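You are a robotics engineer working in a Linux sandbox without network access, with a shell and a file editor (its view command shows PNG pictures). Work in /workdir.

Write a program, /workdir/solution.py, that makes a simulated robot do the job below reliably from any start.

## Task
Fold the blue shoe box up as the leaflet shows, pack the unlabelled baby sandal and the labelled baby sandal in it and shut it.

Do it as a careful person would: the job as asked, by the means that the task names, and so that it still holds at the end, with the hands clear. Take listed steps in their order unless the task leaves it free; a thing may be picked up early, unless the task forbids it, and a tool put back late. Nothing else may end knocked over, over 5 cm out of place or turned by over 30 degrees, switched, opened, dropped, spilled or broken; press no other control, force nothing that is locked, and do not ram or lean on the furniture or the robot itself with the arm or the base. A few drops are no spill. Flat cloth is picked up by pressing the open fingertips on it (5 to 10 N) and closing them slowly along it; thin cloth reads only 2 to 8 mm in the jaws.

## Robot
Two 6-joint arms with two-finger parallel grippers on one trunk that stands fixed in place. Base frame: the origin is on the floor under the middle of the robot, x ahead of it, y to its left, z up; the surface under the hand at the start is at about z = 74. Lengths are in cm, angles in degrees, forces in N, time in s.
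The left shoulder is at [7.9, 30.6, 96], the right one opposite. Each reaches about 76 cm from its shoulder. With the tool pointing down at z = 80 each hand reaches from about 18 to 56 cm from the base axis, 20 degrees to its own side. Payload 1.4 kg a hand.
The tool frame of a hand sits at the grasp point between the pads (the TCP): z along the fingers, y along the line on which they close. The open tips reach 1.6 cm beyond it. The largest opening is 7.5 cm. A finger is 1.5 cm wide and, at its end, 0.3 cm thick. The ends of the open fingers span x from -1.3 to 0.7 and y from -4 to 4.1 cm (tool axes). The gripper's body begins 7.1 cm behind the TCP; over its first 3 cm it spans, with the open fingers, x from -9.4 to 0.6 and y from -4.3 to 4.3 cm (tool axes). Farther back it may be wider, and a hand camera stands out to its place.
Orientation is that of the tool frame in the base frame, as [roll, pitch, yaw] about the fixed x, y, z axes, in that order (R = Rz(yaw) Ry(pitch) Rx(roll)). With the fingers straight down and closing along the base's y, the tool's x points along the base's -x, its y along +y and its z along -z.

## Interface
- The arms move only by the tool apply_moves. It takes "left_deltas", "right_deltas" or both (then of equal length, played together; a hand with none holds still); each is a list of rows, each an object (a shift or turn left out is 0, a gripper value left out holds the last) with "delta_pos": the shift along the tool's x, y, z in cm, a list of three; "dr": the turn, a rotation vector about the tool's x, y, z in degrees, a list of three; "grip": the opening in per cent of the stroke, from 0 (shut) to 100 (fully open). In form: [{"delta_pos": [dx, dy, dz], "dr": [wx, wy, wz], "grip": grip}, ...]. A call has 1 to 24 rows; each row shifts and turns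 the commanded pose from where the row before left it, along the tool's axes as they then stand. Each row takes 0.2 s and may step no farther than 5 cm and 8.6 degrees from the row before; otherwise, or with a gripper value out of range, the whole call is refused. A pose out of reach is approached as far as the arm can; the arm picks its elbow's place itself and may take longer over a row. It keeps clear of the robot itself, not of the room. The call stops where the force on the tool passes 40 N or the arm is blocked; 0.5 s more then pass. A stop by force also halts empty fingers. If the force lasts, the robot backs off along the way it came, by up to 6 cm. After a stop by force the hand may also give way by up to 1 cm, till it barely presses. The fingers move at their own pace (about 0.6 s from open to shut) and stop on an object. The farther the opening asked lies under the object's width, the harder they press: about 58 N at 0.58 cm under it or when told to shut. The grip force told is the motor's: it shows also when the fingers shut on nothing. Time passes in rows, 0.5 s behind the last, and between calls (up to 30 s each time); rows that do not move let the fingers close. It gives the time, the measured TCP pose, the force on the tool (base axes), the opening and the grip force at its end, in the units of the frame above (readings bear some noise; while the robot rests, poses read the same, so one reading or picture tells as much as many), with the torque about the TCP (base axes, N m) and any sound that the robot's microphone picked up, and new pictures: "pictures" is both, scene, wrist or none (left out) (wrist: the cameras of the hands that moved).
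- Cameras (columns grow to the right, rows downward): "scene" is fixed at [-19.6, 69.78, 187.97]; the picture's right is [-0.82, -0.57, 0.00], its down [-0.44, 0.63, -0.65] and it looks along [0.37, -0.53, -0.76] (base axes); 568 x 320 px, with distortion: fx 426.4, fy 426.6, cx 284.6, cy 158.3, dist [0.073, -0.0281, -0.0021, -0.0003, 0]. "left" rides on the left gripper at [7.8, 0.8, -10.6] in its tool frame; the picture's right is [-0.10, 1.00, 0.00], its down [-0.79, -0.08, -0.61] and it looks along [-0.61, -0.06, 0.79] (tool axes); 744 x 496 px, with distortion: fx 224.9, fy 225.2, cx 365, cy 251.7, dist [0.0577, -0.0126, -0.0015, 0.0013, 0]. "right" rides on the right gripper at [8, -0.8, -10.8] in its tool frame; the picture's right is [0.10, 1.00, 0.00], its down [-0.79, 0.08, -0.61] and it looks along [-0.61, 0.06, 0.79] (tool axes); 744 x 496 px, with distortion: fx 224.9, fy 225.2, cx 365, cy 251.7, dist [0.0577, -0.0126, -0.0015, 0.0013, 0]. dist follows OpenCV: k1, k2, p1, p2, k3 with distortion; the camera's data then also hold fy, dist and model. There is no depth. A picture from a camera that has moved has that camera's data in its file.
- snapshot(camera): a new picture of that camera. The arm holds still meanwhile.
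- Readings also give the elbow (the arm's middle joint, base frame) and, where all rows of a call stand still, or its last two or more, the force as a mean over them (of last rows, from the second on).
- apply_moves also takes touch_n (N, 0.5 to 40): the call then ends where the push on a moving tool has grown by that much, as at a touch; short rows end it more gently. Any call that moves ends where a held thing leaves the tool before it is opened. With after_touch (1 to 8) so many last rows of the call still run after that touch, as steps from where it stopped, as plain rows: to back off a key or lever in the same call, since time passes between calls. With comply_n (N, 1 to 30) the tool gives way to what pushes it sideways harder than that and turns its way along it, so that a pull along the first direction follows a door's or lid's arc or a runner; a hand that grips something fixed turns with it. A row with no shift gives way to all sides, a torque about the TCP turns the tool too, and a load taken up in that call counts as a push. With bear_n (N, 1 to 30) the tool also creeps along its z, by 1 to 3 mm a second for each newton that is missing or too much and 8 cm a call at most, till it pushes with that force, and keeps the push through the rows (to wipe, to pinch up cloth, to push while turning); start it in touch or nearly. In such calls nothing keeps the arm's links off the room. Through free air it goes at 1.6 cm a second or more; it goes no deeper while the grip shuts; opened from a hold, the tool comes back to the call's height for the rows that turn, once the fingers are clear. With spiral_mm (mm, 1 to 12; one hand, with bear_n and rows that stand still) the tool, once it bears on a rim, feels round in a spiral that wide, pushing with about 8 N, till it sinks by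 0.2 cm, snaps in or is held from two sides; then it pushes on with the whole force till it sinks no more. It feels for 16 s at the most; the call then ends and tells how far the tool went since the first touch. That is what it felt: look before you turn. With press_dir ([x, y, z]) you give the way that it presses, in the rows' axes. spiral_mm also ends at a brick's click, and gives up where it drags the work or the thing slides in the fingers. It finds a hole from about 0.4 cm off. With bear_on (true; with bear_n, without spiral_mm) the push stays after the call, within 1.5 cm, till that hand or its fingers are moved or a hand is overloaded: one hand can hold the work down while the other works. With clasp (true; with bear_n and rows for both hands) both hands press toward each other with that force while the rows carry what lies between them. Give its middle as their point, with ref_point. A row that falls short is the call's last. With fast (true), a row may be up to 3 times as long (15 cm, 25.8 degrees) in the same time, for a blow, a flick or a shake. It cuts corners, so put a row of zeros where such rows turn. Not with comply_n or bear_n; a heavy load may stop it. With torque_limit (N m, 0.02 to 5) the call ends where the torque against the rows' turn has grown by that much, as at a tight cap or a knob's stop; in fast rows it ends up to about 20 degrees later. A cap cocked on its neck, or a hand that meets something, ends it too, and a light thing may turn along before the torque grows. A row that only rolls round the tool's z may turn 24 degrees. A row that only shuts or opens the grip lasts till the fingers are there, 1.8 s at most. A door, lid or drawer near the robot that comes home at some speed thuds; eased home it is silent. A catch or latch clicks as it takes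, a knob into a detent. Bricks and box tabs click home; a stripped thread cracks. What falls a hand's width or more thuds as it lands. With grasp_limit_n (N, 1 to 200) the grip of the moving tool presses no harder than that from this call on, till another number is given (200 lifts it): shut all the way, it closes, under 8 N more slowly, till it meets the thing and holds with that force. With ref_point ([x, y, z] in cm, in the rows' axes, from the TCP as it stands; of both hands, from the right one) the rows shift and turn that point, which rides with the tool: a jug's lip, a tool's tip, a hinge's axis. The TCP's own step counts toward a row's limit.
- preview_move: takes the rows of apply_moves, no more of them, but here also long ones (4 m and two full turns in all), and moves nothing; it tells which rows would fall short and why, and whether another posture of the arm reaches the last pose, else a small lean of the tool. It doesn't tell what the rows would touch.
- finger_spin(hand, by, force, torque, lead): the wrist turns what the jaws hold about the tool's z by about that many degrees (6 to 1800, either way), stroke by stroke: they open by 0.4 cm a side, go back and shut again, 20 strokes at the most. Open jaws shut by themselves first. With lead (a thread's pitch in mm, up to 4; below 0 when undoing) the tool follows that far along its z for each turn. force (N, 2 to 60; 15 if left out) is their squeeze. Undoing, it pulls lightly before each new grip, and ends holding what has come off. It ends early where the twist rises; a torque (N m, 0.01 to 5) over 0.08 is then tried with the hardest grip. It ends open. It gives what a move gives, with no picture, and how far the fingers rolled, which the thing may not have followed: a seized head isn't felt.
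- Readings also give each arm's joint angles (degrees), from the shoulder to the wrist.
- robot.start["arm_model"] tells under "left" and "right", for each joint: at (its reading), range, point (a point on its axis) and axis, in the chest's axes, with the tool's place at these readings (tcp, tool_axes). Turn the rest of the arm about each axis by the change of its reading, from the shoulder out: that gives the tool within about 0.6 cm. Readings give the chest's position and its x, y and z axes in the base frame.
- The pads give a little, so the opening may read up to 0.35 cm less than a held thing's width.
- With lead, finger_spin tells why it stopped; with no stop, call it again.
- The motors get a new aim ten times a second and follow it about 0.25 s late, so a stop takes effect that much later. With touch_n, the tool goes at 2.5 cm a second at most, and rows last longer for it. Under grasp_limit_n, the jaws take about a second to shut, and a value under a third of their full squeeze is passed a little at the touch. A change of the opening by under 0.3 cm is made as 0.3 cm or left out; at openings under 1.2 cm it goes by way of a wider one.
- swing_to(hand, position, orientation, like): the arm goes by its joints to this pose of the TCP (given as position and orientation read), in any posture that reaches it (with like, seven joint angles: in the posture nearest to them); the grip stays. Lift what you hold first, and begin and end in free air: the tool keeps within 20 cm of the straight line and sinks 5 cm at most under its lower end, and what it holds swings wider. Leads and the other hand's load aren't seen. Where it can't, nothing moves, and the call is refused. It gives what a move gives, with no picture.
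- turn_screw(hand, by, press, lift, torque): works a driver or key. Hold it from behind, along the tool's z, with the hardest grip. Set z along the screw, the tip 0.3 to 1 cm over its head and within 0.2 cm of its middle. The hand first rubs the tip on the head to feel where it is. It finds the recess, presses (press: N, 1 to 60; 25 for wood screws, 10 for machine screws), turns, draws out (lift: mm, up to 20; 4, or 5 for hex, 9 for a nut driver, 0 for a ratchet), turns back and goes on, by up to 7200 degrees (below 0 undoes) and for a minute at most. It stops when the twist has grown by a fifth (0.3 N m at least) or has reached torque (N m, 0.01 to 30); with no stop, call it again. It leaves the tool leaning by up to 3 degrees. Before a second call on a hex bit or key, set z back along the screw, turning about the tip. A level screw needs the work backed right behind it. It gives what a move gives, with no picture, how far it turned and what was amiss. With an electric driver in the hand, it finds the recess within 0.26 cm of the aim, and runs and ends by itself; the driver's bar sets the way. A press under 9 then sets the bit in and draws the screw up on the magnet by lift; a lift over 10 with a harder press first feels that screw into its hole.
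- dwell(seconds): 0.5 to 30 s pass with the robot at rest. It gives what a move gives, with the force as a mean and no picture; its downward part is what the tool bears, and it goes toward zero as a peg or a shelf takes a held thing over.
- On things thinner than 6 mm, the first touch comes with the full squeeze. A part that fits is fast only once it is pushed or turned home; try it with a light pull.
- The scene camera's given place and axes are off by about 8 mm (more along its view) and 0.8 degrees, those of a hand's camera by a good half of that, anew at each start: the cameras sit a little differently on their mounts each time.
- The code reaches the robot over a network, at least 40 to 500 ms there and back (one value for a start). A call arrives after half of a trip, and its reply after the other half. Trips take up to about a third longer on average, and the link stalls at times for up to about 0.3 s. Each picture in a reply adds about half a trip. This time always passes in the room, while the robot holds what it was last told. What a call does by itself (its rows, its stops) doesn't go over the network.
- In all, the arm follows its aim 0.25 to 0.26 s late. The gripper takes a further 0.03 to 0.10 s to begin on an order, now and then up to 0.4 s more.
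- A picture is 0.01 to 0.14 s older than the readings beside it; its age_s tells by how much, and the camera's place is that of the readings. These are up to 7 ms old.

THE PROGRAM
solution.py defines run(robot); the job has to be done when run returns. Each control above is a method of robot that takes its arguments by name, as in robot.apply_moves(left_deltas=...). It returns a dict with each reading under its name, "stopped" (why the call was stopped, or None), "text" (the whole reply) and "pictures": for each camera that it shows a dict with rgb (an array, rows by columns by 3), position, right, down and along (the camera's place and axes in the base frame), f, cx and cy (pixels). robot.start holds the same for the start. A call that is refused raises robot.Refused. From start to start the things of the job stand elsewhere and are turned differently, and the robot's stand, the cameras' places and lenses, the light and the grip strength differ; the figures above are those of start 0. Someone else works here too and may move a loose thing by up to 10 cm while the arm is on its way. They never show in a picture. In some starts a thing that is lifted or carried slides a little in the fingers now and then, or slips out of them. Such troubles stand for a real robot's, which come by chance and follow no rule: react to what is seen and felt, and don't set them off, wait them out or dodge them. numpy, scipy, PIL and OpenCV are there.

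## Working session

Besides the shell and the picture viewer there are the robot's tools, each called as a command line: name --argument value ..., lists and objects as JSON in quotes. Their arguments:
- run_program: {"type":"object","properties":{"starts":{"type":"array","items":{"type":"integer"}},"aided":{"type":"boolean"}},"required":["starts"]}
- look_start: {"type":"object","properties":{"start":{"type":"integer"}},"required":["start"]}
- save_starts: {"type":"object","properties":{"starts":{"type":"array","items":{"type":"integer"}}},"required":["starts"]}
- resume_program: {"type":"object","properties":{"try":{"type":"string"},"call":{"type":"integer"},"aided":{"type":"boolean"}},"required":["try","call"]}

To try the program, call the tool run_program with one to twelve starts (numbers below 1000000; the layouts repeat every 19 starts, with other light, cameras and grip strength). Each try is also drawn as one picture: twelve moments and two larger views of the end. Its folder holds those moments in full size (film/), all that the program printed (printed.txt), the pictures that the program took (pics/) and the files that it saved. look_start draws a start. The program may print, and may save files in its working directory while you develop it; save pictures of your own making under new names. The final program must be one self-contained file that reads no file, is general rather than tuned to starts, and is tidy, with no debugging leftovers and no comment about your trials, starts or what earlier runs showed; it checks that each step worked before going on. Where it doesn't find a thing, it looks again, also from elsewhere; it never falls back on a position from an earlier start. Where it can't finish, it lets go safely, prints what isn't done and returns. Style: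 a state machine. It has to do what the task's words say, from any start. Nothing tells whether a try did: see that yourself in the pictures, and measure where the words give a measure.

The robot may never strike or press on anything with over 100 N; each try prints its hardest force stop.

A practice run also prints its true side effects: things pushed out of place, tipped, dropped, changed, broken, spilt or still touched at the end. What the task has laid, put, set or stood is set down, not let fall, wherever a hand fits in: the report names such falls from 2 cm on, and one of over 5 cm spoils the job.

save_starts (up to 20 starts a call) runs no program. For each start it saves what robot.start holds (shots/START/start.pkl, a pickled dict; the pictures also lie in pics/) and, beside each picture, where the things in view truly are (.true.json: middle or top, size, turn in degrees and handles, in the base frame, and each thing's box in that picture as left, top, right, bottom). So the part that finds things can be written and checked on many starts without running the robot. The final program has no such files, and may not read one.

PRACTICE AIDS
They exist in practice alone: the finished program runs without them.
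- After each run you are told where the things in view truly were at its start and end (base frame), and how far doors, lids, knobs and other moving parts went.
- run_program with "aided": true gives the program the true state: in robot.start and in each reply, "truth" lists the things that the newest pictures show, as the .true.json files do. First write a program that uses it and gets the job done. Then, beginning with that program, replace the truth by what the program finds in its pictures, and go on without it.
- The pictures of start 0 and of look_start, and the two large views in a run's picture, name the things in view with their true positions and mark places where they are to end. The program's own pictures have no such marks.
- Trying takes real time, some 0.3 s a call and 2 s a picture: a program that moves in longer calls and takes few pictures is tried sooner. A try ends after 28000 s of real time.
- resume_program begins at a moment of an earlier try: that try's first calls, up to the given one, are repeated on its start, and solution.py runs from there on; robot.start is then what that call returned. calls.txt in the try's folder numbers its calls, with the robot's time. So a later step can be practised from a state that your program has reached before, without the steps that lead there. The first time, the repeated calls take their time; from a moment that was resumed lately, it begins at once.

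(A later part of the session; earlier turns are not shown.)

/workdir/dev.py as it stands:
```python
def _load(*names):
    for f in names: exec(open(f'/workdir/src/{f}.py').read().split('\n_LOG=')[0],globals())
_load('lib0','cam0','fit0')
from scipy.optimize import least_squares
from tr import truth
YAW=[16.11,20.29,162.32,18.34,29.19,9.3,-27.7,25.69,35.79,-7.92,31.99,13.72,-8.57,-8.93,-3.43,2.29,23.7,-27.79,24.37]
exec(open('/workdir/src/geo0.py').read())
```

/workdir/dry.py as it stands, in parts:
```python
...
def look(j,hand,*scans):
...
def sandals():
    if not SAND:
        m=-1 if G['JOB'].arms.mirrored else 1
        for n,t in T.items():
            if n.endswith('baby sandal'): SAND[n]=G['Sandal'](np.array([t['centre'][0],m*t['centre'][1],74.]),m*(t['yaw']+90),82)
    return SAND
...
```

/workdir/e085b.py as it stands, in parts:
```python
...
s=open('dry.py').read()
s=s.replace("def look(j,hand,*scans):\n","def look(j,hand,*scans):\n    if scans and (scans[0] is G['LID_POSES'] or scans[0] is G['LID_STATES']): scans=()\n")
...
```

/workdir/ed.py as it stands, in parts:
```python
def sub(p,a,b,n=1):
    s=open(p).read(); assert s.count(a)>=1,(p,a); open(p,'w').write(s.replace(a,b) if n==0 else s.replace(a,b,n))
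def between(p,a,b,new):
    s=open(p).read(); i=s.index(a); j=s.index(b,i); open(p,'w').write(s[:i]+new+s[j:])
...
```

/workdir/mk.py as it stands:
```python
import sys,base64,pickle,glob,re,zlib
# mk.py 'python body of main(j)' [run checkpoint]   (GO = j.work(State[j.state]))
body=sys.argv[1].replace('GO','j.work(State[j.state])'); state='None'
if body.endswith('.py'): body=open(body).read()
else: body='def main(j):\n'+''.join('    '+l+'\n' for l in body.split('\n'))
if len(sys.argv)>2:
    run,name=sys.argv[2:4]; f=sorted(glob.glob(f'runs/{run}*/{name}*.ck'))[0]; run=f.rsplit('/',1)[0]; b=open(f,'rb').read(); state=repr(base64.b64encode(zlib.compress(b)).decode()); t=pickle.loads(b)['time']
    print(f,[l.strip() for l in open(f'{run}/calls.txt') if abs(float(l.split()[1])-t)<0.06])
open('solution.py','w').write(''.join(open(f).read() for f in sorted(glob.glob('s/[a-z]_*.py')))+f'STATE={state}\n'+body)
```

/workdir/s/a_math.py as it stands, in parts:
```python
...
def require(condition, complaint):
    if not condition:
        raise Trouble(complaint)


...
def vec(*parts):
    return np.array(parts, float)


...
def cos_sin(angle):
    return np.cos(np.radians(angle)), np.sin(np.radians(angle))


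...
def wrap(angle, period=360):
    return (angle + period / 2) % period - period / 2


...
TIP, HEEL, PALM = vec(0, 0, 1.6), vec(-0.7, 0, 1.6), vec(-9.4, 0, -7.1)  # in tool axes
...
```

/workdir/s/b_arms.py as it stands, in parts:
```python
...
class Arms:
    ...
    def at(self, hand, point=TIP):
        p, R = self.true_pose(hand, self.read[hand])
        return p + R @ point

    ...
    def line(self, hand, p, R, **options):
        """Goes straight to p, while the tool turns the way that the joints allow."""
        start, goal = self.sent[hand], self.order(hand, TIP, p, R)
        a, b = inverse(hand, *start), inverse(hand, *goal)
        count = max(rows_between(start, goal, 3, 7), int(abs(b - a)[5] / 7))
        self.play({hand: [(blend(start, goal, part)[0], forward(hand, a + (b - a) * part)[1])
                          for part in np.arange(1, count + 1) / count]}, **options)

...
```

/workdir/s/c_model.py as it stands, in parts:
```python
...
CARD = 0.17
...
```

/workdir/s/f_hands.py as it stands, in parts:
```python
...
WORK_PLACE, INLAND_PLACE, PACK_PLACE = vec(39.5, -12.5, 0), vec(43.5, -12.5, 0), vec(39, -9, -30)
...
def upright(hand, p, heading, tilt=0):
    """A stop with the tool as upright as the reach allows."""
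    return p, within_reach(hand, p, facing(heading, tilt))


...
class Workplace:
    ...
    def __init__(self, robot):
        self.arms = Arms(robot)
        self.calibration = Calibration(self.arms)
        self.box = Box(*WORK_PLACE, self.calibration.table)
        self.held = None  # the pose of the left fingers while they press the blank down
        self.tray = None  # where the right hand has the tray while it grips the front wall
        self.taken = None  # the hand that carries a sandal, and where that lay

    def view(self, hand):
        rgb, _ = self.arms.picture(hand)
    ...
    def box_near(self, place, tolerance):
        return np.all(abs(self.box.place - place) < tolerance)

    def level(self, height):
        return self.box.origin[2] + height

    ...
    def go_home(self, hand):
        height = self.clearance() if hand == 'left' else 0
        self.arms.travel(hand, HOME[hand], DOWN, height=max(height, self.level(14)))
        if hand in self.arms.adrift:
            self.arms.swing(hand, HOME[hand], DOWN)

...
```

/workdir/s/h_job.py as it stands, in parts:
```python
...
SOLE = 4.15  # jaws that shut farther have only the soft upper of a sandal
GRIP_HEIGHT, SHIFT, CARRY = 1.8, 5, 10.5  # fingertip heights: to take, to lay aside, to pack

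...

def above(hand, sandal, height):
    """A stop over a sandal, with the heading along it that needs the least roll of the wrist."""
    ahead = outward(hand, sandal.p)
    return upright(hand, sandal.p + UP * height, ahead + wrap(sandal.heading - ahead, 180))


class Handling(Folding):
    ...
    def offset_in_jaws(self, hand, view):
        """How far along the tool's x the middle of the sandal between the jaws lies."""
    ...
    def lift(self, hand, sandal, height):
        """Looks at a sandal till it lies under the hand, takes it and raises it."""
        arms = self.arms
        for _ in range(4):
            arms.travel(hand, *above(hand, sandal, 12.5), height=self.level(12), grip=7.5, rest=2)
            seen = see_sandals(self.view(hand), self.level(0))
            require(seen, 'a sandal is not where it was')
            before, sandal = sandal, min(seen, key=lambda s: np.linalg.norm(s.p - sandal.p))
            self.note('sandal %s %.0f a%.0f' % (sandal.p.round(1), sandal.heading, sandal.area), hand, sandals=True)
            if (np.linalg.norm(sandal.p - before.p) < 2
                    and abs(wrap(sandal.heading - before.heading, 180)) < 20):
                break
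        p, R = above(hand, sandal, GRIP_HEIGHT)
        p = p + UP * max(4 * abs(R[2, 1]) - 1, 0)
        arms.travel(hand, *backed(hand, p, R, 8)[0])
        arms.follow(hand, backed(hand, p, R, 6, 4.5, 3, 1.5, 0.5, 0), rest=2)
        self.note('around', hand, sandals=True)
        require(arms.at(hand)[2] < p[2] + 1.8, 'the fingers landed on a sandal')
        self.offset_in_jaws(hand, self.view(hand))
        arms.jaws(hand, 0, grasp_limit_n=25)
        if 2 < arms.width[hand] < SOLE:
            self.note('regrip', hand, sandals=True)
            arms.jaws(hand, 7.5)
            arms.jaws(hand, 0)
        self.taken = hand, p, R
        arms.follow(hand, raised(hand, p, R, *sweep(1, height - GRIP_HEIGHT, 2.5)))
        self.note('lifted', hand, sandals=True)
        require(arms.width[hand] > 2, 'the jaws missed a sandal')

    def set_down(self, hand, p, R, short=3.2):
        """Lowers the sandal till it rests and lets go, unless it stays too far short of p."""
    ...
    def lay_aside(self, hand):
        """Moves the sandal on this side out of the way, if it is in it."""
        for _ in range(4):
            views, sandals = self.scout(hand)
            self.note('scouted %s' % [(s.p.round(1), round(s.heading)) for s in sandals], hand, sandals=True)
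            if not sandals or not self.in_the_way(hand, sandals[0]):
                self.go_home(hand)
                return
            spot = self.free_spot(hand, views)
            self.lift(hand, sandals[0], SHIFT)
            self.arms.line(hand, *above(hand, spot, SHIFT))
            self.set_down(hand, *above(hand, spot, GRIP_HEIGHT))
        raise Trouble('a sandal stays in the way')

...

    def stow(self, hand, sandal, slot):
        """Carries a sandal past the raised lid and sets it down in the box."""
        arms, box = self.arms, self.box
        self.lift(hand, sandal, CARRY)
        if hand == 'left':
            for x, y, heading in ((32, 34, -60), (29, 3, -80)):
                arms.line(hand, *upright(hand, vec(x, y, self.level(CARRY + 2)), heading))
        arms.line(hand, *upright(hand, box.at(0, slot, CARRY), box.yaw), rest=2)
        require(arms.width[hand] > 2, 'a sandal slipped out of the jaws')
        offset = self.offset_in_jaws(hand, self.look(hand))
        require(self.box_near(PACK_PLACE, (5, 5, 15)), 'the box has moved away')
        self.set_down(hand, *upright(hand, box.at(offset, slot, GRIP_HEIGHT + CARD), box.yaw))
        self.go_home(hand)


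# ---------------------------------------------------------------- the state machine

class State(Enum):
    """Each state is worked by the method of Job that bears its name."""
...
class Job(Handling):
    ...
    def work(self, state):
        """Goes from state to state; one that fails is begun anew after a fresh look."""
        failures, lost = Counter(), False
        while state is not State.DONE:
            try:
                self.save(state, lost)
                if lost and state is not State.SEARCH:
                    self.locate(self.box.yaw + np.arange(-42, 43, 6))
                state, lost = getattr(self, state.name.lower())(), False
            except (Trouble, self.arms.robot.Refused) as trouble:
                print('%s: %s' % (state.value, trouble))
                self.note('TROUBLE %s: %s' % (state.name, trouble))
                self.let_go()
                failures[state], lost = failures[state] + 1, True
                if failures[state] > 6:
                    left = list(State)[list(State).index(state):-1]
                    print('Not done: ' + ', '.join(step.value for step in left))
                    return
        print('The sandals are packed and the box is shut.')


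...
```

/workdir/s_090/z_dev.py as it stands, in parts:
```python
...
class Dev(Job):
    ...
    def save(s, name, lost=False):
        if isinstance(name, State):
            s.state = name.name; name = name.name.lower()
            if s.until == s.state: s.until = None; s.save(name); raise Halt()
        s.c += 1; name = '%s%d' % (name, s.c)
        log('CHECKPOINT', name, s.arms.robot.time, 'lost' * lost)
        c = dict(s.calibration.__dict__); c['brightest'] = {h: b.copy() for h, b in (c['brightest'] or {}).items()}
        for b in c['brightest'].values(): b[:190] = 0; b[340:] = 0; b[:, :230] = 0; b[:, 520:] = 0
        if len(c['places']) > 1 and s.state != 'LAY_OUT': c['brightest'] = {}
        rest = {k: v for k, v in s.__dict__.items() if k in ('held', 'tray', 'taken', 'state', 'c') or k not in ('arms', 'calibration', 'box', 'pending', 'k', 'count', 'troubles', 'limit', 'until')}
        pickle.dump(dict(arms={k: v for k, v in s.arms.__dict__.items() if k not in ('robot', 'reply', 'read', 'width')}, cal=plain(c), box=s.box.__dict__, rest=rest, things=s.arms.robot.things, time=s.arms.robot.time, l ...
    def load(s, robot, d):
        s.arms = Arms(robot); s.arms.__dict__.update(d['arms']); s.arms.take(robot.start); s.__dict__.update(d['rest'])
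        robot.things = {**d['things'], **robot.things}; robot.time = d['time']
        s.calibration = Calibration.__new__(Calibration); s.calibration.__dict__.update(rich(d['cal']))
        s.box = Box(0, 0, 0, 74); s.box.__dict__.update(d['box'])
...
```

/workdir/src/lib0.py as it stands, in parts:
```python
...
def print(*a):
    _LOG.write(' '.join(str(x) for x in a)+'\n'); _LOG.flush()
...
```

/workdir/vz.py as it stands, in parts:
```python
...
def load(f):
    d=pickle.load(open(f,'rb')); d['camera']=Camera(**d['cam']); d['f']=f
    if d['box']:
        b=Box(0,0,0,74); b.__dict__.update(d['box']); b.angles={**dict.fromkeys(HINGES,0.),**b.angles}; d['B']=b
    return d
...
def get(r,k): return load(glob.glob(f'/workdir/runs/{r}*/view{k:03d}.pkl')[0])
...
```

```bash
cd /workdir && cat s/e_sandal.py vz.py sv.py; python3 - <<'E'
import pickle,numpy as np
np.set_printoptions(precision=2,suppress=True)
for k in (51,52,53):
    d=pickle.load(open(f'runs/094_start2/view{k:03d}.pkl','rb'))
    print(k,d['where'],d['pose']['right'][0],d['pose']['right'][1][:,2],[ (n,t['centre'],t.get('tilt')) for n,t in d['things'].items() if 'unlabelled' in n])
E
```

```text
# ---------------------------------------------------------------- seeing the sandals

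def stadium(half_length, radius, height):
    c, s = cos_sin(np.arange(7.5, 360, 15))
    return np.column_stack([np.sign(c) * (half_length - radius) + radius * c, radius * s,
                            np.full(len(c), height)])


SANDAL = np.vstack([stadium(6.7, 2.8, 0.3), stadium(6.7, 2.8, 1.6), stadium(5.6, 2, 4.3)])

SANDAL_END = 7.2  # from its middle to its toe, or to the loop at its heel


class Sandal(NamedTuple):
    """The spot under a sandal's middle, the heading of its length, and how much of it shows."""
    p: np.ndarray
    heading: float
    area: float

    def spine(self):
        return self.p + np.outer(np.linspace(-4, 4, 5), rot_z(self.heading)[:, 0])


def on_level(camera, pixels, z):
    rays = camera.rays(pixels)
    return camera.p + rays * ((z - camera.p[2]) / np.minimum(rays[:, 2:], -0.05))


def see_sandals(view, table):
    """The sandals in a view, each fitted to the outline of what is bright in a green patch."""
    camera, found = view.camera, []
    mask = cv2.morphologyEx(view.green.astype(np.uint8), cv2.MORPH_OPEN, np.ones((2, 2)))
    count, labels = cv2.connectedComponents(cv2.dilate(mask, np.ones((7, 7))))
    bright = (mask & cv2.dilate(view.lime, np.ones((5, 5)))) > 0
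    ways = np.column_stack(cos_sin(np.arange(0, 360, 15)))
    for label in range(1, count):
        patch = (labels == label) & bright
        if patch.sum() < 40:
            continue
        pixels = cv2.convexHull(np.argwhere(patch)[:, ::-1])[:, 0]
        if view.lime[patch].sum() < 0.2 * cv2.contourArea(pixels):
            continue
        rim = np.float32(on_level(camera, pixels, table + 2.5)[:, :2])
        (x, y), (a, b), heading = cv2.minAreaRect(rim)
        area = cv2.contourArea(rim)
        if not (25 < area < 300 and 12 < x < 78 and abs(y) < 75):
            continue
        extents = (pixels @ ways.T).max(0)

        def misses(place):
            shape = vec(*place[:2], table) + SANDAL @ rot_z(place[2]).T
            return (camera.project(shape) @ ways.T).max(0) - extents

        place = least_squares(misses, (x, y, heading + 90 * (b > a)), loss='soft_l1', f_scale=3).x
        found.append(Sandal(vec(*place[:2], table), place[2], area))
    return found
import pickle,glob,cv2,numpy as np,sys,os
exec(''.join(open(f).read() for f in sorted(glob.glob('/workdir/s/[a-e]_*.py'))))
np.set_printoptions(precision=1,suppress=True,linewidth=170)
def short(k): return ''.join(w[0] for w in k.split()).upper() if k not in ('far wing', 'flap') else {'far wing': 'FWi', 'flap': 'FL'}[k]
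def fang(A): return ' '.join('%s=%.0f' % (short(k), v) for k, v in A.items() if abs(v) > 1.9)
def load(f):
    d=pickle.load(open(f,'rb')); d['camera']=Camera(**d['cam']); d['f']=f
    if d['box']:
        b=Box(0,0,0,74); b.__dict__.update(d['box']); b.angles={**dict.fromkeys(HINGES,0.),**b.angles}; d['B']=b
    return d
def draw(rgb,cam,angles,col=(255,255,0)):
    im=np.ascontiguousarray(rgb).copy()
    for n,(p,R) in panel_frames(angles).items():
        X=PANELS[n].rim@R.T+p; X=X[(X-cam.p)@cam.R[:,2]>2]
        for u in cam.project(X): cv2.circle(im,(int(round(u[0])),int(round(u[1]))),0,col,-1)
    return im
def montage(T,n=3,name='v/a.png'):
    T=list(T)
    while len(T)%n: T.append(T[0]*0)
    cv2.imwrite('/workdir/'+name,np.vstack([np.hstack(T[i:i+n]) for i in range(0,len(T),n)])[...,::-1])
def look(v,box,angles,slack,reaches=(20,14,8,5,3,3)):
    before=v.camera.within(box.origin,box.axes); swing = np.r_[np.radians(np.cross(UP, before.p)), UP] * 4
    spread = np.diag(vec(1.5, 1.5, 0.3, 0.5, 0.5, 0.1) ** 2) + np.outer(swing, swing)
    return Fit(v,before,angles,spread,{**{n:3 for n in HINGES if angles[n]},**slack},reaches)
def get(r,k): return load(glob.glob(f'/workdir/runs/{r}*/view{k:03d}.pkl')[0])
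def drawfit(v,cam,angles):
    im=np.ascontiguousarray(v.rgb).copy(); P,X,o,_=visible_edges(cam,panel_frames(angles)); u,n=image_normals(cam,P,X); off,fd=find_edges(v,u,n,o,3)
    for a,b,c in zip(u,o,fd): cv2.circle(im,(int(round(a[0])),int(round(a[1]))),1,((0,255,0) if b else (0,255,255)) if c else ((255,0,0) if b else (255,0,255)),-1)
    return im
import sys
exec(open('/workdir/vz.py').read())
# sv.py run k1,k2 : draws the fit of dumped views, begun from the true angles (t) or the believed ones
T=[]
for k in sys.argv[2].split(','):
    d=get(sys.argv[1],int(k.rstrip('t'))); v=View(d['rgb'],d['camera']); A={**d['B'].angles,**(d['angles'] if k.endswith('t') else {})}
    f=look(v,d['B'],A,{}); print(k,d['where'],f.count,f.wrong,fang(f.angles),'| true',fang(d['angles'])); T.append(drawfit(v,f.camera,f.angles))
montage(T,min(len(T),2))
51 lift:1573<stow:1666<pack:1896 [ 62.2  -34.08  87.94] [ 0.43 -0.02 -0.9 ] [('unlabelled baby sandal', [62.3, 34.2, 76.6], 0)]
52 lift:1586<stow:1666<pack:1896 [ 62.29 -34.04  77.52] [ 0.37 -0.02 -0.93] [('unlabelled baby sandal', [62.3, 34.2, 76.6], 0)]
53 look:1020<stow:1672<pack:1896 [41.67 -6.07 86.09] [ 0.01 -0.   -1.  ] [('unlabelled baby sandal', [41.3, 6.7, 85.0], 19)]
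```

```bash
cd /workdir && cp -r s s_094 && python3 - <<'E'
from ed import *
sub(H,"GRIP_HEIGHT, SHIFT, CARRY = 1.8, 5, 10.5","GRIP_HEIGHT, SHIFT, CARRY = 1.8, 5, 11.3")
sub(H,'''def above(hand, sandal, height):''','''def above(hand, sandal, height, tilt=0):''')
sub(H,"ahead + wrap(sandal.heading - ahead, 180))","ahead + wrap(sandal.heading - ahead, 180), tilt)")
sub(H,'''        """Looks at a sandal till it lies under the hand, takes it and raises it."""
''','''        """Looks at a sandal till it lies under the hand, takes it and raises it.

        Gives the tilt of the tool that keeps it level, and how low it hangs if taken aslant.
        """
''')
sub(H,'''        require(arms.width[hand] > 2, 'the jaws missed a sandal')
''','''        require(arms.width[hand] > 2, 'the jaws missed a sandal')
        return min(np.degrees(np.arcsin(-R[2, 0])), 25), 6 * abs(R[2, 1])
''')
sub(H,'''            self.lift(hand, sandals[0], SHIFT)
            self.arms.line(hand, *above(hand, spot, SHIFT))
            self.set_down(hand, *above(hand, spot, GRIP_HEIGHT))
''','''            tilt, sag = self.lift(hand, sandals[0], SHIFT)
            self.arms.line(hand, *above(hand, spot, SHIFT + sag, tilt))
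            self.set_down(hand, *above(hand, spot, GRIP_HEIGHT, tilt))
''')
between(H,"    def stow(self, hand, sandal, slot):","        self.go_home(hand)\n\n\n# ---",'''    def stow(self, hand, sandal, slot):
        """Carries a sandal past the raised lid and sets it down in the box."""
        arms, box = self.arms, self.box
        height = CARRY + min(self.failures[State.PACK], 3)
        tilt, sag = self.lift(hand, sandal, height)
        if hand == 'left':
            for x, y, heading in ((32, 34, -60), (29, 3, -80)):
                p = vec(x, y, self.level(height + sag + 1.2))
                arms.line(hand, *upright(hand, p, heading, tilt))
        arms.line(hand, *upright(hand, box.at(0, slot, height + sag), box.yaw, tilt), rest=2)
        require(arms.width[hand] > 2, 'a sandal slipped out of the jaws')
        offset = self.offset_in_jaws(hand, self.look(hand)) + TIP[2] * cos_sin(tilt)[1]
        require(self.box_near(PACK_PLACE, (5, 5, 15)), 'the box has moved away')
        p = box.at(offset, slot, GRIP_HEIGHT + CARD)
        self.set_down(hand, *upright(hand, p, box.yaw, tilt))
''')
sub(H,"        failures, lost = Counter(), False\n","        lost = False\n")
sub(H,'''                failures[state], lost = failures[state] + 1, True
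                if failures[state] > 6:''','''                self.failures[state] += 1
                lost = True
                if self.failures[state] > 6:''')
sub(F,'''        self.taken = None  # the hand that carries a sandal, and where that lay
''','''        self.taken = None  # the hand that carries a sandal, and where that lay
        self.failures = Counter()  # how often each state had to be begun anew
''')
sub(Z,"k not in ('arms', 'calibration', 'box', 'pending',","k not in ('arms', 'calibration', 'box', 'failures', 'pending',")
sub(Z,"s.__dict__.update(d['rest'])","s.__dict__.update(d['rest']); s.failures = Counter()")
E
grep -n "def stow" -A22 s/h_job.py; cat dry.py | head -80
```

```text
153:    def stow(self, hand, sandal, slot):
154-        """Carries a sandal past the raised lid and sets it down in the box."""
155-        arms, box = self.arms, self.box
156-        height = CARRY + min(self.failures[State.PACK], 3)
157-        tilt, sag = self.lift(hand, sandal, height)
158-        if hand == 'left':
159-            for x, y, heading in ((32, 34, -60), (29, 3, -80)):
160-                p = vec(x, y, self.level(height + sag + 1.2))
161-                arms.line(hand, *upright(hand, p, heading, tilt))
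162-        arms.line(hand, *upright(hand, box.at(0, slot, height + sag), box.yaw, tilt), rest=2)
163-        require(arms.width[hand] > 2, 'a sandal slipped out of the jaws')
164-        offset = self.offset_in_jaws(hand, self.look(hand)) + TIP[2] * cos_sin(tilt)[1]
165-        require(self.box_near(PACK_PLACE, (5, 5, 15)), 'the box has moved away')
166-        p = box.at(offset, slot, GRIP_HEIGHT + CARD)
167-        self.set_down(hand, *upright(hand, p, box.yaw, tilt))
168-        self.go_home(hand)
169-
170-
171-# ---------------------------------------------------------------- the state machine
172-
173-class State(Enum):
174-    """Each state is worked by the method of Job that bears its name."""
175-    SEARCH = 'finding the blank'
import sys,os,pickle,numpy as np,base64,warnings
from scipy.spatial.transform import Rotation as Rot
warnings.simplefilter('ignore')
os.makedirs('/tmp/dry',exist_ok=True); src=open('/workdir/solution.py').read(); os.chdir('/tmp/dry')
G={}; exec(compile(src,'/workdir/solution.py','exec'),G); st=int(sys.argv[1]) if len(sys.argv)>1 else 15
LIM=float(sys.argv[2]) if len(sys.argv)>2 else 1.5
sys.path.insert(0,'/workdir'); from tr import truth
import dev as D
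SEQ={}; G['DRY']=True; J=G['Dev']; T=truth(st)
class FakeFit: good=sure=True; score=1
def look(j,hand,*scans):
    if scans and (scans[0] is G['LID_POSES'] or scans[0] is G['LID_STATES']): scans=()
    if scans and "wall top" in scans[0][0]:
        k=SEQ['F']=SEQ.get('F',-1)+1; j.box.angles.update(G['FRONT_STATES'][[0,0,1,1,-1][min(k,4)]]); scans=()
    for n in [n for g in scans for n in g[0]]:
        k=SEQ[n]=SEQ.get(n,-1)+1
        seq=[12,86] if "side" in n else [25] if n=="back wall" else [67] if n=="flap" else [11] if n=='wall top' else [90] if n=='lid' else [85]
        j.box.angles[n]=seq[min(k,len(seq)-1)]
    return G['View'].__new__(G['View'])
J.look=look; J.seen=lambda *a:None
def fit(j,*a,**k): f=FakeFit(); f.angles=j.box.angles; return f
J.fit=fit
def adopt(j,*a):
    if not SEQ.get('found'): SEQ['found']=1; j.box.put(j.true_box()[:3])
J.adopt=adopt if not G.get('STATE') else lambda *a:None
J.offset_in_jaws=lambda *a:0.3
G['best_places']=lambda *a:[(0,0,0)]
C=G['Calibration']; C.add_view=lambda *a:None; C.solve=lambda s:True
SAND={}
def sandals():
    if not SAND:
        m=-1 if G['JOB'].arms.mirrored else 1
        for n,t in T.items():
            if n.endswith('baby sandal'): SAND[n]=G['Sandal'](np.array([t['centre'][0],m*t['centre'][1],74.]),m*(t['yaw']+90),82)
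    return SAND
G['see_sandals']=lambda v,z:list(sandals().values())
sd=J.set_down
def set_down(j,hand,p,R,**k):
    n=min(sandals(),key=lambda n:np.linalg.norm(SAND[n].p-j.taken[1])); SAND[n]=G['Sandal'](np.r_[p[:2],74],G['bearing'](-R[:,0]),82); print('   set down',n,p.round(1)); sd(j,hand,p,R)
J.set_down=set_down
def contents(j):
    j.hover('right',0,0,15,90); return [s for s in sandals().values() if max(abs(j.box.local(s.p)))<9]
J.contents=contents
fs=J.free_spot
def free_spot(j,hand,views): return fs(j,hand,[G['View'](*j.arms.seen(j.arms.robot.start['pictures'][n])) for n in ('scene',j.arms.real(hand))])
J.free_spot=free_spot
A=G['Arms']; order=A.order
class Pose(tuple): pass
def noforce(s,hand,point,p,R,force=None):
    o=Pose(order(s,hand,point,p,R,force*np.array([1,1,0]) if os.environ.get('SLIP') and force is not None else None))
    o.forced=order(s,hand,point,p,R,force); return o
A.order=noforce
from scipy.spatial import cKDTree
def linkgap(a,b):
    cut=lambda S:(S[0][S[1]>=9],S[1][S[1]>=9])
    return min(D.gap(cut(a),b),D.gap(a,cut(b)))
play=A.play; LAST={}
def checked(s,paths,**k):
    w=(9,); b=99
    for goals in list(zip(*paths.values()))[::-2][::-1]:
        for h,g in zip(paths,goals): LAST[h]=getattr(g,'forced',g)
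        S={h:D.arm_skin(h,*LAST.get(h,s.sent[h]),s.width[h]) for h in ('left','right')}; w=min(w,linkgap(*S.values()))
        for h in paths: X,I=S[h]; b=min(b,X[(I<9)&(X[:,2]<84.5),0].min(initial=99))
    if b<18: print(where(),'| command body %.1f'%b)
    if w[0]<LIM+1: print(where(),'| command',float(w[0]),w[1:])
    return play(s,paths,**k)
A.play=checked
def where():
    f=sys._getframe(); o=[]
    while f:
        if f.f_code.co_filename.endswith('solution.py') and isinstance(f.f_locals.get('self'),G['Job']) and f.f_code.co_name!='work': o.append(f.f_code.co_name+':'+str(f.f_lineno)+(' '+str(f.f_locals['name']) if 'name' in f.f_locals and not o else ''))
        f=f.f_back
    return ' < '.join(o[:3])
GRID={n:(lambda g:np.vstack([g[(g@P.normals.T<=P.limits).all(1)],P.rim]))(np.array([[x,y,0] for x in np.arange(-15.3,15.4,.6) for y in np.arange(-23,39,.6)])) for n,P in G['PANELS'].items()}
def cardtree():
    b=G['JOB'].box
    if b is None: return cKDTree(np.zeros((1,3)))
    return cKDTree(np.vstack([(GRID[n]@R.T+p)@b.axes.T+b.origin for n,(p,R) in G['panel_frames'](b.angles).items()]))
class Mock:
    class Refused(Exception): pass
```

```bash
cd /workdir && python3 mk.py 'j.limit=6; GO' && (for s in 2 3; do echo == $s; timeout 280 python3 dry.py $s 2>&1 | grep -E "stow|set down|lay_aside|Error|Trace|END|TROUBLE|cannot" | cut -c1-170 | head -24; done) & (cd /workdir; sleep 3; for s in 13 5; do timeout 280 python3 dry.py $s 2>&1 | grep -E "stow|set down|lay_aside|Error|Trace|END|TROUBLE|cannot" | sed "s/^/$s: /" | cut -c1-170 | head -24; done); wait
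```

```text
== 2
   set down unlabelled baby sandal [ 62.  -34.   75.8]
   set down unlabelled baby sandal [41.8 -5.7 76. ]
   set down labelled baby sandal [ 37.8 -11.7  76. ]
set_down:1611 < stow:1682 < pack:1904 | card 0.5 ('left', 'f2up')
== 3
13:    set down labelled baby sandal [ 36.  -52.   75.8]
13:    set down unlabelled baby sandal [41.4 -5.4 76. ]
13: set_down:1611 < stow:1682 < pack:1904 | card 0.5 ('left', 'f1up')
13:    set down labelled baby sandal [ 37.8 -11.7  76. ]
13: set_down:1611 < stow:1682 < pack:1904 | card 0.1 ('right', 'f2up')
13: set_down:1613 < stow:1682 < pack:1904 | card 1.0 ('right', 'f2up')
   set down unlabelled baby sandal [36.  34.  75.8]
   set down labelled baby sandal [ 38.  -52.   75.8]
   set down unlabelled baby sandal [41.4 -5.4 76. ]
set_down:1611 < stow:1682 < pack:1904 | card 0.5 ('left', 'f1up')
   set down labelled baby sandal [ 37.8 -11.7  76. ]
set_down:1611 < stow:1682 < pack:1904 | card 0.1 ('right', 'f2up')
set_down:1613 < stow:1682 < pack:1904 | card 1.0 ('right', 'f2up')
5:    set down unlabelled baby sandal [36.  34.  75.8]
5:    set down labelled baby sandal [ 36.  -52.   75.8]
5:    set down unlabelled baby sandal [41.4 -5.4 76. ]
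5: set_down:1611 < stow:1682 < pack:1904 | card 0.5 ('left', 'f1up')
5:    set down labelled baby sandal [ 37.8 -11.7  76. ]
5: set_down:1611 < stow:1682 < pack:1904 | card 0.1 ('right', 'f2up')
5: set_down:1613 < stow:1682 < pack:1904 | card 1.0 ('right', 'f2up')
```

run_program --starts '[2,15,13,3]' --aided true

```text
start 2: the program ran to its end; ended at 921 s after 401 calls; force stops 1, the hardest at 44 N; side effects: none; picture: runs/095_start2/film.png
truly, at the start (base frame, cm): blue shoe box middle [51.6, -4.5, 74.1], turned 162.0 degrees; unlabelled baby sandal middle [55.6, 26.7, 76.6], turned 70.0 degrees; blue shoe box inside top [51.6, -4.7, 74.2], turned 162.0 degrees; labelled baby sandal middle [35.8, -53.9, 76.6], turned -31.0 degrees; folded child t-shirt middle [45.1, 55.8, 79.1], turned -90.0 degrees; folded child t-shirt middle [45.3, 56.5, 77.1], turned -89.0 degrees; folded child t-shirt middle [44.1, 55.9, 75.0], turned -91.0 degrees; blue shoe box lid flap middle [40.7, -38.7, 74.1], turned to 0.0 degrees (shut 90.0, open 0.0); blue shoe box right lid wing middle [33.7, -24.8, 74.1], turned to 0.0 degrees (shut 90.0, open 0.0); blue shoe box lid middle [44.2, -27.7, 74.1], turned to -0.0 degrees (shut 90.0, open 0.0); blue shoe box right front ear middle [43.8, 10.3, 74.1], turned to -0.0 degrees (shut 90.0, open 0.0); blue shoe box left lid wing middle [54.4, -31.4, 74.1], turned to -0.0 degrees (shut 90.0, open 0.0); top drawer cabinet drawer middle [-15.0, -70.1, 87.2], slid to 0.0 (shut 0.0, open 37.5)
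truly, at the end (base frame, cm): blue shoe box middle [37.2, 10.3, 74.1], turned -152.0 degrees; unlabelled baby sandal middle [39.9, 6.9, 76.9], turned 120.0 degrees; labelled baby sandal middle [36.3, 13.8, 76.9], turned 118.0 degrees; blue shoe box wall top middle [33.2, 18.1, 80.8], turned to 87.0 degrees (shut 90.0, open 0.0); folded child t-shirt middle [45.1, 55.8, 79.1], turned -90.0 degrees; blue shoe box front wall middle [33.0, 18.4, 77.5], turned to 89.6 degrees (shut 90.0, open 0.0); blue shoe box inner wall middle [33.3, 17.8, 77.5], turned to 92.4 degrees (shut 90.0, open 0.0); blue shoe box lid flap middle [33.5, 17.5, 77.3], turned to 86.6 degrees (shut 90.0, open 0.0); blue shoe box lid middle [37.5, 9.8, 80.5], turned to 93.4 degrees (shut 90.0, open 0.0); blue shoe box left side middle [44.9, 14.4, 77.5], turned to 89.5 degrees (shut 90.0, open 0.0); blue shoe box left lid wing middle [44.7, 13.9, 77.9], turned to 88.5 degrees (shut 90.0, open 0.0); blue shoe box right lid wing middle [30.0, 6.2, 77.9], turned to 88.5 degrees (shut 90.0, open 0.0); blue shoe box right side middle [29.6, 6.3, 77.5], turned to 89.5 degrees (shut 90.0, open 0.0); blue shoe box left back ear middle [46.4, 5.2, 77.5], turned to 89.9 degrees (shut 90.0, open 0.0); blue shoe box back wall middle [41.5, 2.2, 77.5], turned to 88.5 degrees (shut 90.0, open 0.0); blue shoe box right back ear middle [36.3, -0.1, 77.5], turned to 90.1 degrees (shut 90.0, open 0.0)
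truly, parts that move: blue shoe box lid flap turns from 90 (shut) to 0 (open) degrees: 0 at the start, -6.7 to 119.6 on the way, 86.6 at the end; blue shoe box right lid wing turns from 90 (shut) to 0 (open) degrees: 0 at the start, 0 to 146.5 on the way, 88.5 at the end; blue shoe box lid turns from 90 (shut) to 0 (open) degrees: -0 at the start, -6 to 93.4 on the way, 93.4 at the end; blue shoe box right front ear turns from 90 (shut) to 0 (open) degrees: -0 at the start, -0.5 to 147.3 on the way, 89.6 at the end; blue shoe box left lid wing turns from 90 (shut) to 0 (open) degrees: -0 at the start, -0 to 145.3 on the way, 88.5 at the end; top drawer cabinet drawer slides from 0 (shut) to 375 (open) mm: 0 at the start, 0 to 0 on the way, 0 at the end; blue shoe box inner wall turns from 90 (shut) to 0 (open) degrees: 0 at the start, 0 to 121.7 on the way, 92.4 at the end; blue shoe box wall top turns from 90 (shut) to 0 (open) degrees: -0 at the start, -0 to 90.6 on the way, 87 at the end
The sandals are packed and the box is shut.

start 15: the program ran to its end; ended at 949 s after 382 calls; force stops 0; side effects: none; picture: runs/095_start15/film.png
truly, at the start (base frame, cm): blue shoe box middle [36.0, -11.9, 74.1], turned 2.0 degrees; unlabelled baby sandal middle [31.0, 37.4, 76.6], turned -78.0 degrees; blue shoe box inside top [36.0, -11.7, 74.2], turned 2.0 degrees; labelled baby sandal middle [30.4, -47.1, 76.6], turned 114.0 degrees; folded child t-shirt middle [35.1, 60.8, 79.1], turned -90.0 degrees; blue shoe box lid flap middle [34.5, 23.9, 74.1], turned to 0.0 degrees (shut 90.0, open 0.0); folded child t-shirt middle [35.3, 61.5, 77.1], turned -89.0 degrees; folded child t-shirt middle [34.1, 60.9, 75.0], turned -91.0 degrees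; tape dispenser middle [-7.0, -73.0, 99.6], turned -160.0 degrees; blue shoe box lid middle [35.0, 12.5, 74.1], turned to -0.0 degrees (shut 90.0, open 0.0); blue shoe box left lid wing middle [24.1, 12.4, 74.1], turned to -0.0 degrees (shut 90.0, open 0.0); blue shoe box inner wall middle [36.8, -31.4, 74.1], turned to -0.0 degrees (shut 90.0, open 0.0); blue shoe box left front ear middle [24.5, -24.1, 74.1], turned to -0.0 degrees (shut 90.0, open 0.0); blue shoe box wall top middle [36.6, -27.9, 74.1], turned to -0.0 degrees (shut 90.0, open 0.0); blue shoe box right lid wing middle [45.8, 13.3, 74.1], turned to 0.0 degrees (shut 90.0, open 0.0); blue shoe box front wall middle [36.5, -24.3, 74.1], turned to -0.0 degrees (shut 90.0, open 0.0)
truly, at the end (base frame, cm): blue shoe box wall top middle [34.3, -18.6, 80.8], turned to 87.7 degrees (shut 90.0, open 0.0); folded child t-shirt middle [35.1, 60.8, 79.1], turned -90.0 degrees; blue shoe box front wall middle [34.1, -18.8, 77.5], turned to 89.6 degrees (shut 90.0, open 0.0); blue shoe box inner wall middle [34.4, -18.3, 77.5], turned to 91.7 degrees (shut 90.0, open 0.0); blue shoe box lid flap middle [34.6, -17.9, 77.7], turned to 87.5 degrees (shut 90.0, open 0.0); blue shoe box lid middle [38.9, -10.4, 80.7], turned to 92.5 degrees (shut 90.0, open 0.0); blue shoe box right lid wing middle [46.0, -14.8, 78.0], turned to 88.5 degrees (shut 90.0, open 0.0); blue shoe box right side middle [46.2, -15.2, 77.5], turned to 89.4 degrees (shut 90.0, open 0.0); blue shoe box left lid wing middle [31.5, -6.6, 78.0], turned to 88.5 degrees (shut 90.0, open 0.0); blue shoe box left side middle [31.1, -6.6, 77.5], turned to 89.4 degrees (shut 90.0, open 0.0); blue shoe box back wall middle [43.1, -2.9, 77.5], turned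 to 88.2 degrees (shut 90.0, open 0.0)
truly, parts that move: blue shoe box lid flap turns from 90 (shut) to 0 (open) degrees: 0 at the start, -4.5 to 118.3 on the way, 87.5 at the end; blue shoe box lid turns from 90 (shut) to 0 (open) degrees: -0 at the start, -3.1 to 92.5 on the way, 92.5 at the end; blue shoe box left lid wing turns from 90 (shut) to 0 (open) degrees: -0 at the start, -0 to 145.1 on the way, 88.5 at the end; blue shoe box inner wall turns from 90 (shut) to 0 (open) degrees: -0 at the start, -0 to 124.3 on the way, 91.7 at the end; blue shoe box left front ear turns from 90 (shut) to 0 (open) degrees: -0 at the start, -8.4 to 146.7 on the way, 89.6 at the end; blue shoe box wall top turns from 90 (shut) to 0 (open) degrees: -0 at the start, -0 to 91.1 on the way, 87.7 at the end; blue shoe box right lid wing turns from 90 (shut) to 0 (open) degrees: 0 at the start, 0 to 146.8 on the way, 88.5 at the end; blue shoe box front wall turns from 90 (shut) to 0 (open) degrees: -0 at the start, -1.7 to 92.7 on the way, 89.6 at the end
The sandals are packed and the box is shut.

start 13: the program ran to its end; ended at 924 s after 396 calls; force stops 0; side effects: none; picture: runs/095_start13/film.png
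truly, at the start (base frame, cm): blue shoe box middle [36.5, -8.3, 74.1], turned -9.0 degrees; unlabelled baby sandal middle [31.1, 33.9, 76.6], turned 117.0 degrees; blue shoe box inside top [36.5, -8.1, 74.2], turned -9.0 degrees; labelled baby sandal middle [47.8, -47.5, 76.6], turned -140.0 degrees; folded child t-shirt middle [35.1, 55.8, 79.1], turned -90.0 degrees; folded child t-shirt middle [35.3, 56.5, 77.1], turned -89.0 degrees; folded child t-shirt middle [34.1, 55.9, 75.0], turned -91.0 degrees; blue shoe box lid flap middle [42.1, 27.2, 74.1], turned to 0.0 degrees (shut 90.0, open 0.0); blue shoe box inner wall middle [33.5, -27.6, 74.1], turned to -0.0 degrees (shut 90.0, open 0.0); blue shoe box left lid wing middle [29.7, 17.9, 74.1], turned to -0.0 degrees (shut 90.0, open 0.0); blue shoe box wall top middle [34.0, -24.1, 74.1], turned to -0.0 degrees (shut 90.0, open 0.0); blue shoe box lid middle [40.3, 15.8, 74.1], turned to -0.0 degrees (shut 90.0, open 0.0); blue shoe box front wall middle [34.6, -20.5, 74.1], turned to -0.0 degrees (shut 90.0, open 0.0); blue shoe box left front ear middle [22.9, -18.0, 74.1], turned to -0.0 degrees (shut 90.0, open 0.0); blue shoe box right lid wing middle [51.1, 14.5, 74.1], turned to 0.0 degrees (shut 90.0, open 0.0); blue shoe box right front ear middle [46.5, -21.7, 74.1], turned to -0.0 degrees (shut 90.0, open 0.0)
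truly, at the end (base frame, cm): folded child t-shirt middle [35.1, 55.8, 79.1], turned -90.0 degrees; folded child t-shirt middle [35.3, 56.5, 77.1], turned -89.0 degrees; folded child t-shirt middle [34.1, 55.9, 75.0], turned -91.0 degrees; blue shoe box wall top middle [35.0, -17.9, 80.8], turned to 86.9 degrees (shut 90.0, open 0.0); blue shoe box front wall middle [34.9, -18.1, 77.5], turned to 89.6 degrees (shut 90.0, open 0.0); blue shoe box inner wall middle [35.2, -17.6, 77.5], turned to 92.5 degrees (shut 90.0, open 0.0); blue shoe box lid middle [39.4, -9.6, 80.5], turned to 93.3 degrees (shut 90.0, open 0.0); blue shoe box right side middle [46.8, -14.2, 77.5], turned to 89.6 degrees (shut 90.0, open 0.0); blue shoe box right lid wing middle [46.6, -13.8, 77.8], turned to 88.5 degrees (shut 90.0, open 0.0); blue shoe box left lid wing middle [32.0, -6.0, 77.8], turned to 88.5 degrees (shut 90.0, open 0.0); blue shoe box left side middle [31.6, -6.0, 77.5], turned to 89.6 degrees (shut 90.0, open 0.0); blue shoe box back wall middle [43.5, -2.0, 77.5], turned to 88.8 degrees (shut 90.0, open 0.0)
truly, parts that move: blue shoe box lid flap turns from 90 (shut) to 0 (open) degrees: 0 at the start, -5.5 to 117 on the way, 86.7 at the end; blue shoe box inner wall turns from 90 (shut) to 0 (open) degrees: -0 at the start, -0 to 124.1 on the way, 92.5 at the end; blue shoe box left lid wing turns from 90 (shut) to 0 (open) degrees: -0 at the start, -0 to 146.6 on the way, 88.5 at the end; blue shoe box wall top turns from 90 (shut) to 0 (open) degrees: -0 at the start, -0 to 90.1 on the way, 86.9 at the end; blue shoe box lid turns from 90 (shut) to 0 (open) degrees: -0 at the start, -7.8 to 93.3 on the way, 93.3 at the end; blue shoe box front wall turns from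 90 (shut) to 0 (open) degrees: -0 at the start, -1 to 91.5 on the way, 89.6 at the end; blue shoe box left front ear turns from 90 (shut) to 0 (open) degrees: -0 at the start, -9.6 to 145.9 on the way, 89.6 at the end; blue shoe box right lid wing turns from 90 (shut) to 0 (open) degrees: 0 at the start, -0.6 to 145.5 on the way, 88.5 at the end
The sandals are packed and the box is shut.

start 3: the program ran to its end; ended at 1066 s after 387 calls; force stops 0; side effects: none; picture: runs/095_start3/film.png
truly, at the start (base frame, cm): blue shoe box middle [51.7, -16.1, 74.1], turned 18.0 degrees; unlabelled baby sandal middle [40.7, 33.8, 76.6], turned -51.0 degrees; blue shoe box inside top [51.6, -16.0, 74.2], turned 18.0 degrees; labelled baby sandal middle [46.1, -45.6, 76.6], turned 119.0 degrees; blue shoe box left side middle [40.3, -19.9, 74.1], turned to -0.0 degrees (shut 90.0, open 0.0); blue shoe box left back ear middle [36.7, -8.7, 74.1], turned to 0.0 degrees (shut 90.0, open 0.0); blue shoe box left front ear middle [44.0, -31.0, 74.1], turned to -0.0 degrees (shut 90.0, open 0.0); blue shoe box back wall middle [47.8, -4.3, 74.1], turned to -0.0 degrees (shut 90.0, open 0.0); blue shoe box front wall middle [55.6, -27.9, 74.1], turned to -0.0 degrees (shut 90.0, open 0.0); blue shoe box left lid wing middle [33.6, 4.0, 74.1], turned to 0.0 degrees (shut 90.0, open 0.0); blue shoe box wall top middle [56.7, -31.3, 74.1], turned to -0.0 degrees (shut 90.0, open 0.0); folded child t-shirt middle [50.1, 60.8, 79.1], turned -90.0 degrees; blue shoe box inner wall middle [57.8, -34.7, 74.1], turned to -0.0 degrees (shut 90.0, open 0.0); blue shoe box lid flap middle [40.4, 17.9, 74.1], turned to 0.0 degrees (shut 90.0, open 0.0);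 folded child t-shirt middle [50.3, 61.5, 77.1], turned -89.0 degrees; blue shoe box lid middle [44.0, 7.0, 74.1], turned to -0.0 degrees (shut 90.0, open 0.0)
truly, at the end (base frame, cm): blue shoe box wall top middle [34.3, -17.6, 80.8], turned to 86.2 degrees (shut 90.0, open 0.0); blue shoe box front wall middle [34.2, -17.9, 77.5], turned to 89.6 degrees (shut 90.0, open 0.0); blue shoe box inner wall middle [34.5, -17.3, 77.5], turned to 93.2 degrees (shut 90.0, open 0.0); folded child t-shirt middle [50.1, 60.8, 79.1], turned -90.0 degrees; folded child t-shirt middle [50.3, 61.5, 77.1], turned -89.0 degrees; folded child t-shirt middle [49.1, 60.9, 75.0], turned -91.0 degrees; blue shoe box lid middle [38.6, -9.3, 80.6], turned to 92.7 degrees (shut 90.0, open 0.0); blue shoe box right lid wing middle [45.8, -13.4, 78.0], turned to 88.5 degrees (shut 90.0, open 0.0); blue shoe box right side middle [46.0, -13.7, 77.5], turned to 89.4 degrees (shut 90.0, open 0.0); blue shoe box left lid wing middle [31.1, -5.8, 78.0], turned to 88.5 degrees (shut 90.0, open 0.0); blue shoe box left side middle [30.6, -5.8, 77.5], turned to 89.4 degrees (shut 90.0, open 0.0); blue shoe box back wall middle [42.5, -1.6, 77.5], turned to 88.5 degrees (shut 90.0, open 0.0)
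truly, parts that move: blue shoe box left side turns from 90 (shut) to 0 (open) degrees: -0 at the start, -6 to 143.6 on the way, 89.4 at the end; blue shoe box left back ear turns from 90 (shut) to 0 (open) degrees: 0 at the start, -14.8 to 146.2 on the way, 89.9 at the end; blue shoe box left front ear turns from 90 (shut) to 0 (open) degrees: -0 at the start, -14.8 to 146.8 on the way, 89.6 at the end; blue shoe box back wall turns from 90 (shut) to 0 (open) degrees: -0 at the start, -0.1 to 90.4 on the way, 88.5 at the end; blue shoe box front wall turns from 90 (shut) to 0 (open) degrees: -0 at the start, -0.7 to 91.6 on the way, 89.6 at the end; blue shoe box left lid wing turns from 90 (shut) to 0 (open) degrees: 0 at the start, 0 to 145.9 on the way, 88.5 at the end; blue shoe box wall top turns from 90 (shut) to 0 (open) degrees: -0 at the start, -0 to 89.6 on the way, 86.2 at the end; blue shoe box inner wall turns from 90 (shut) to 0 (open) degrees: -0 at the start, -0.1 to 124.1 on the way, 93.2 at the end
The sandals are packed and the box is shut.
```

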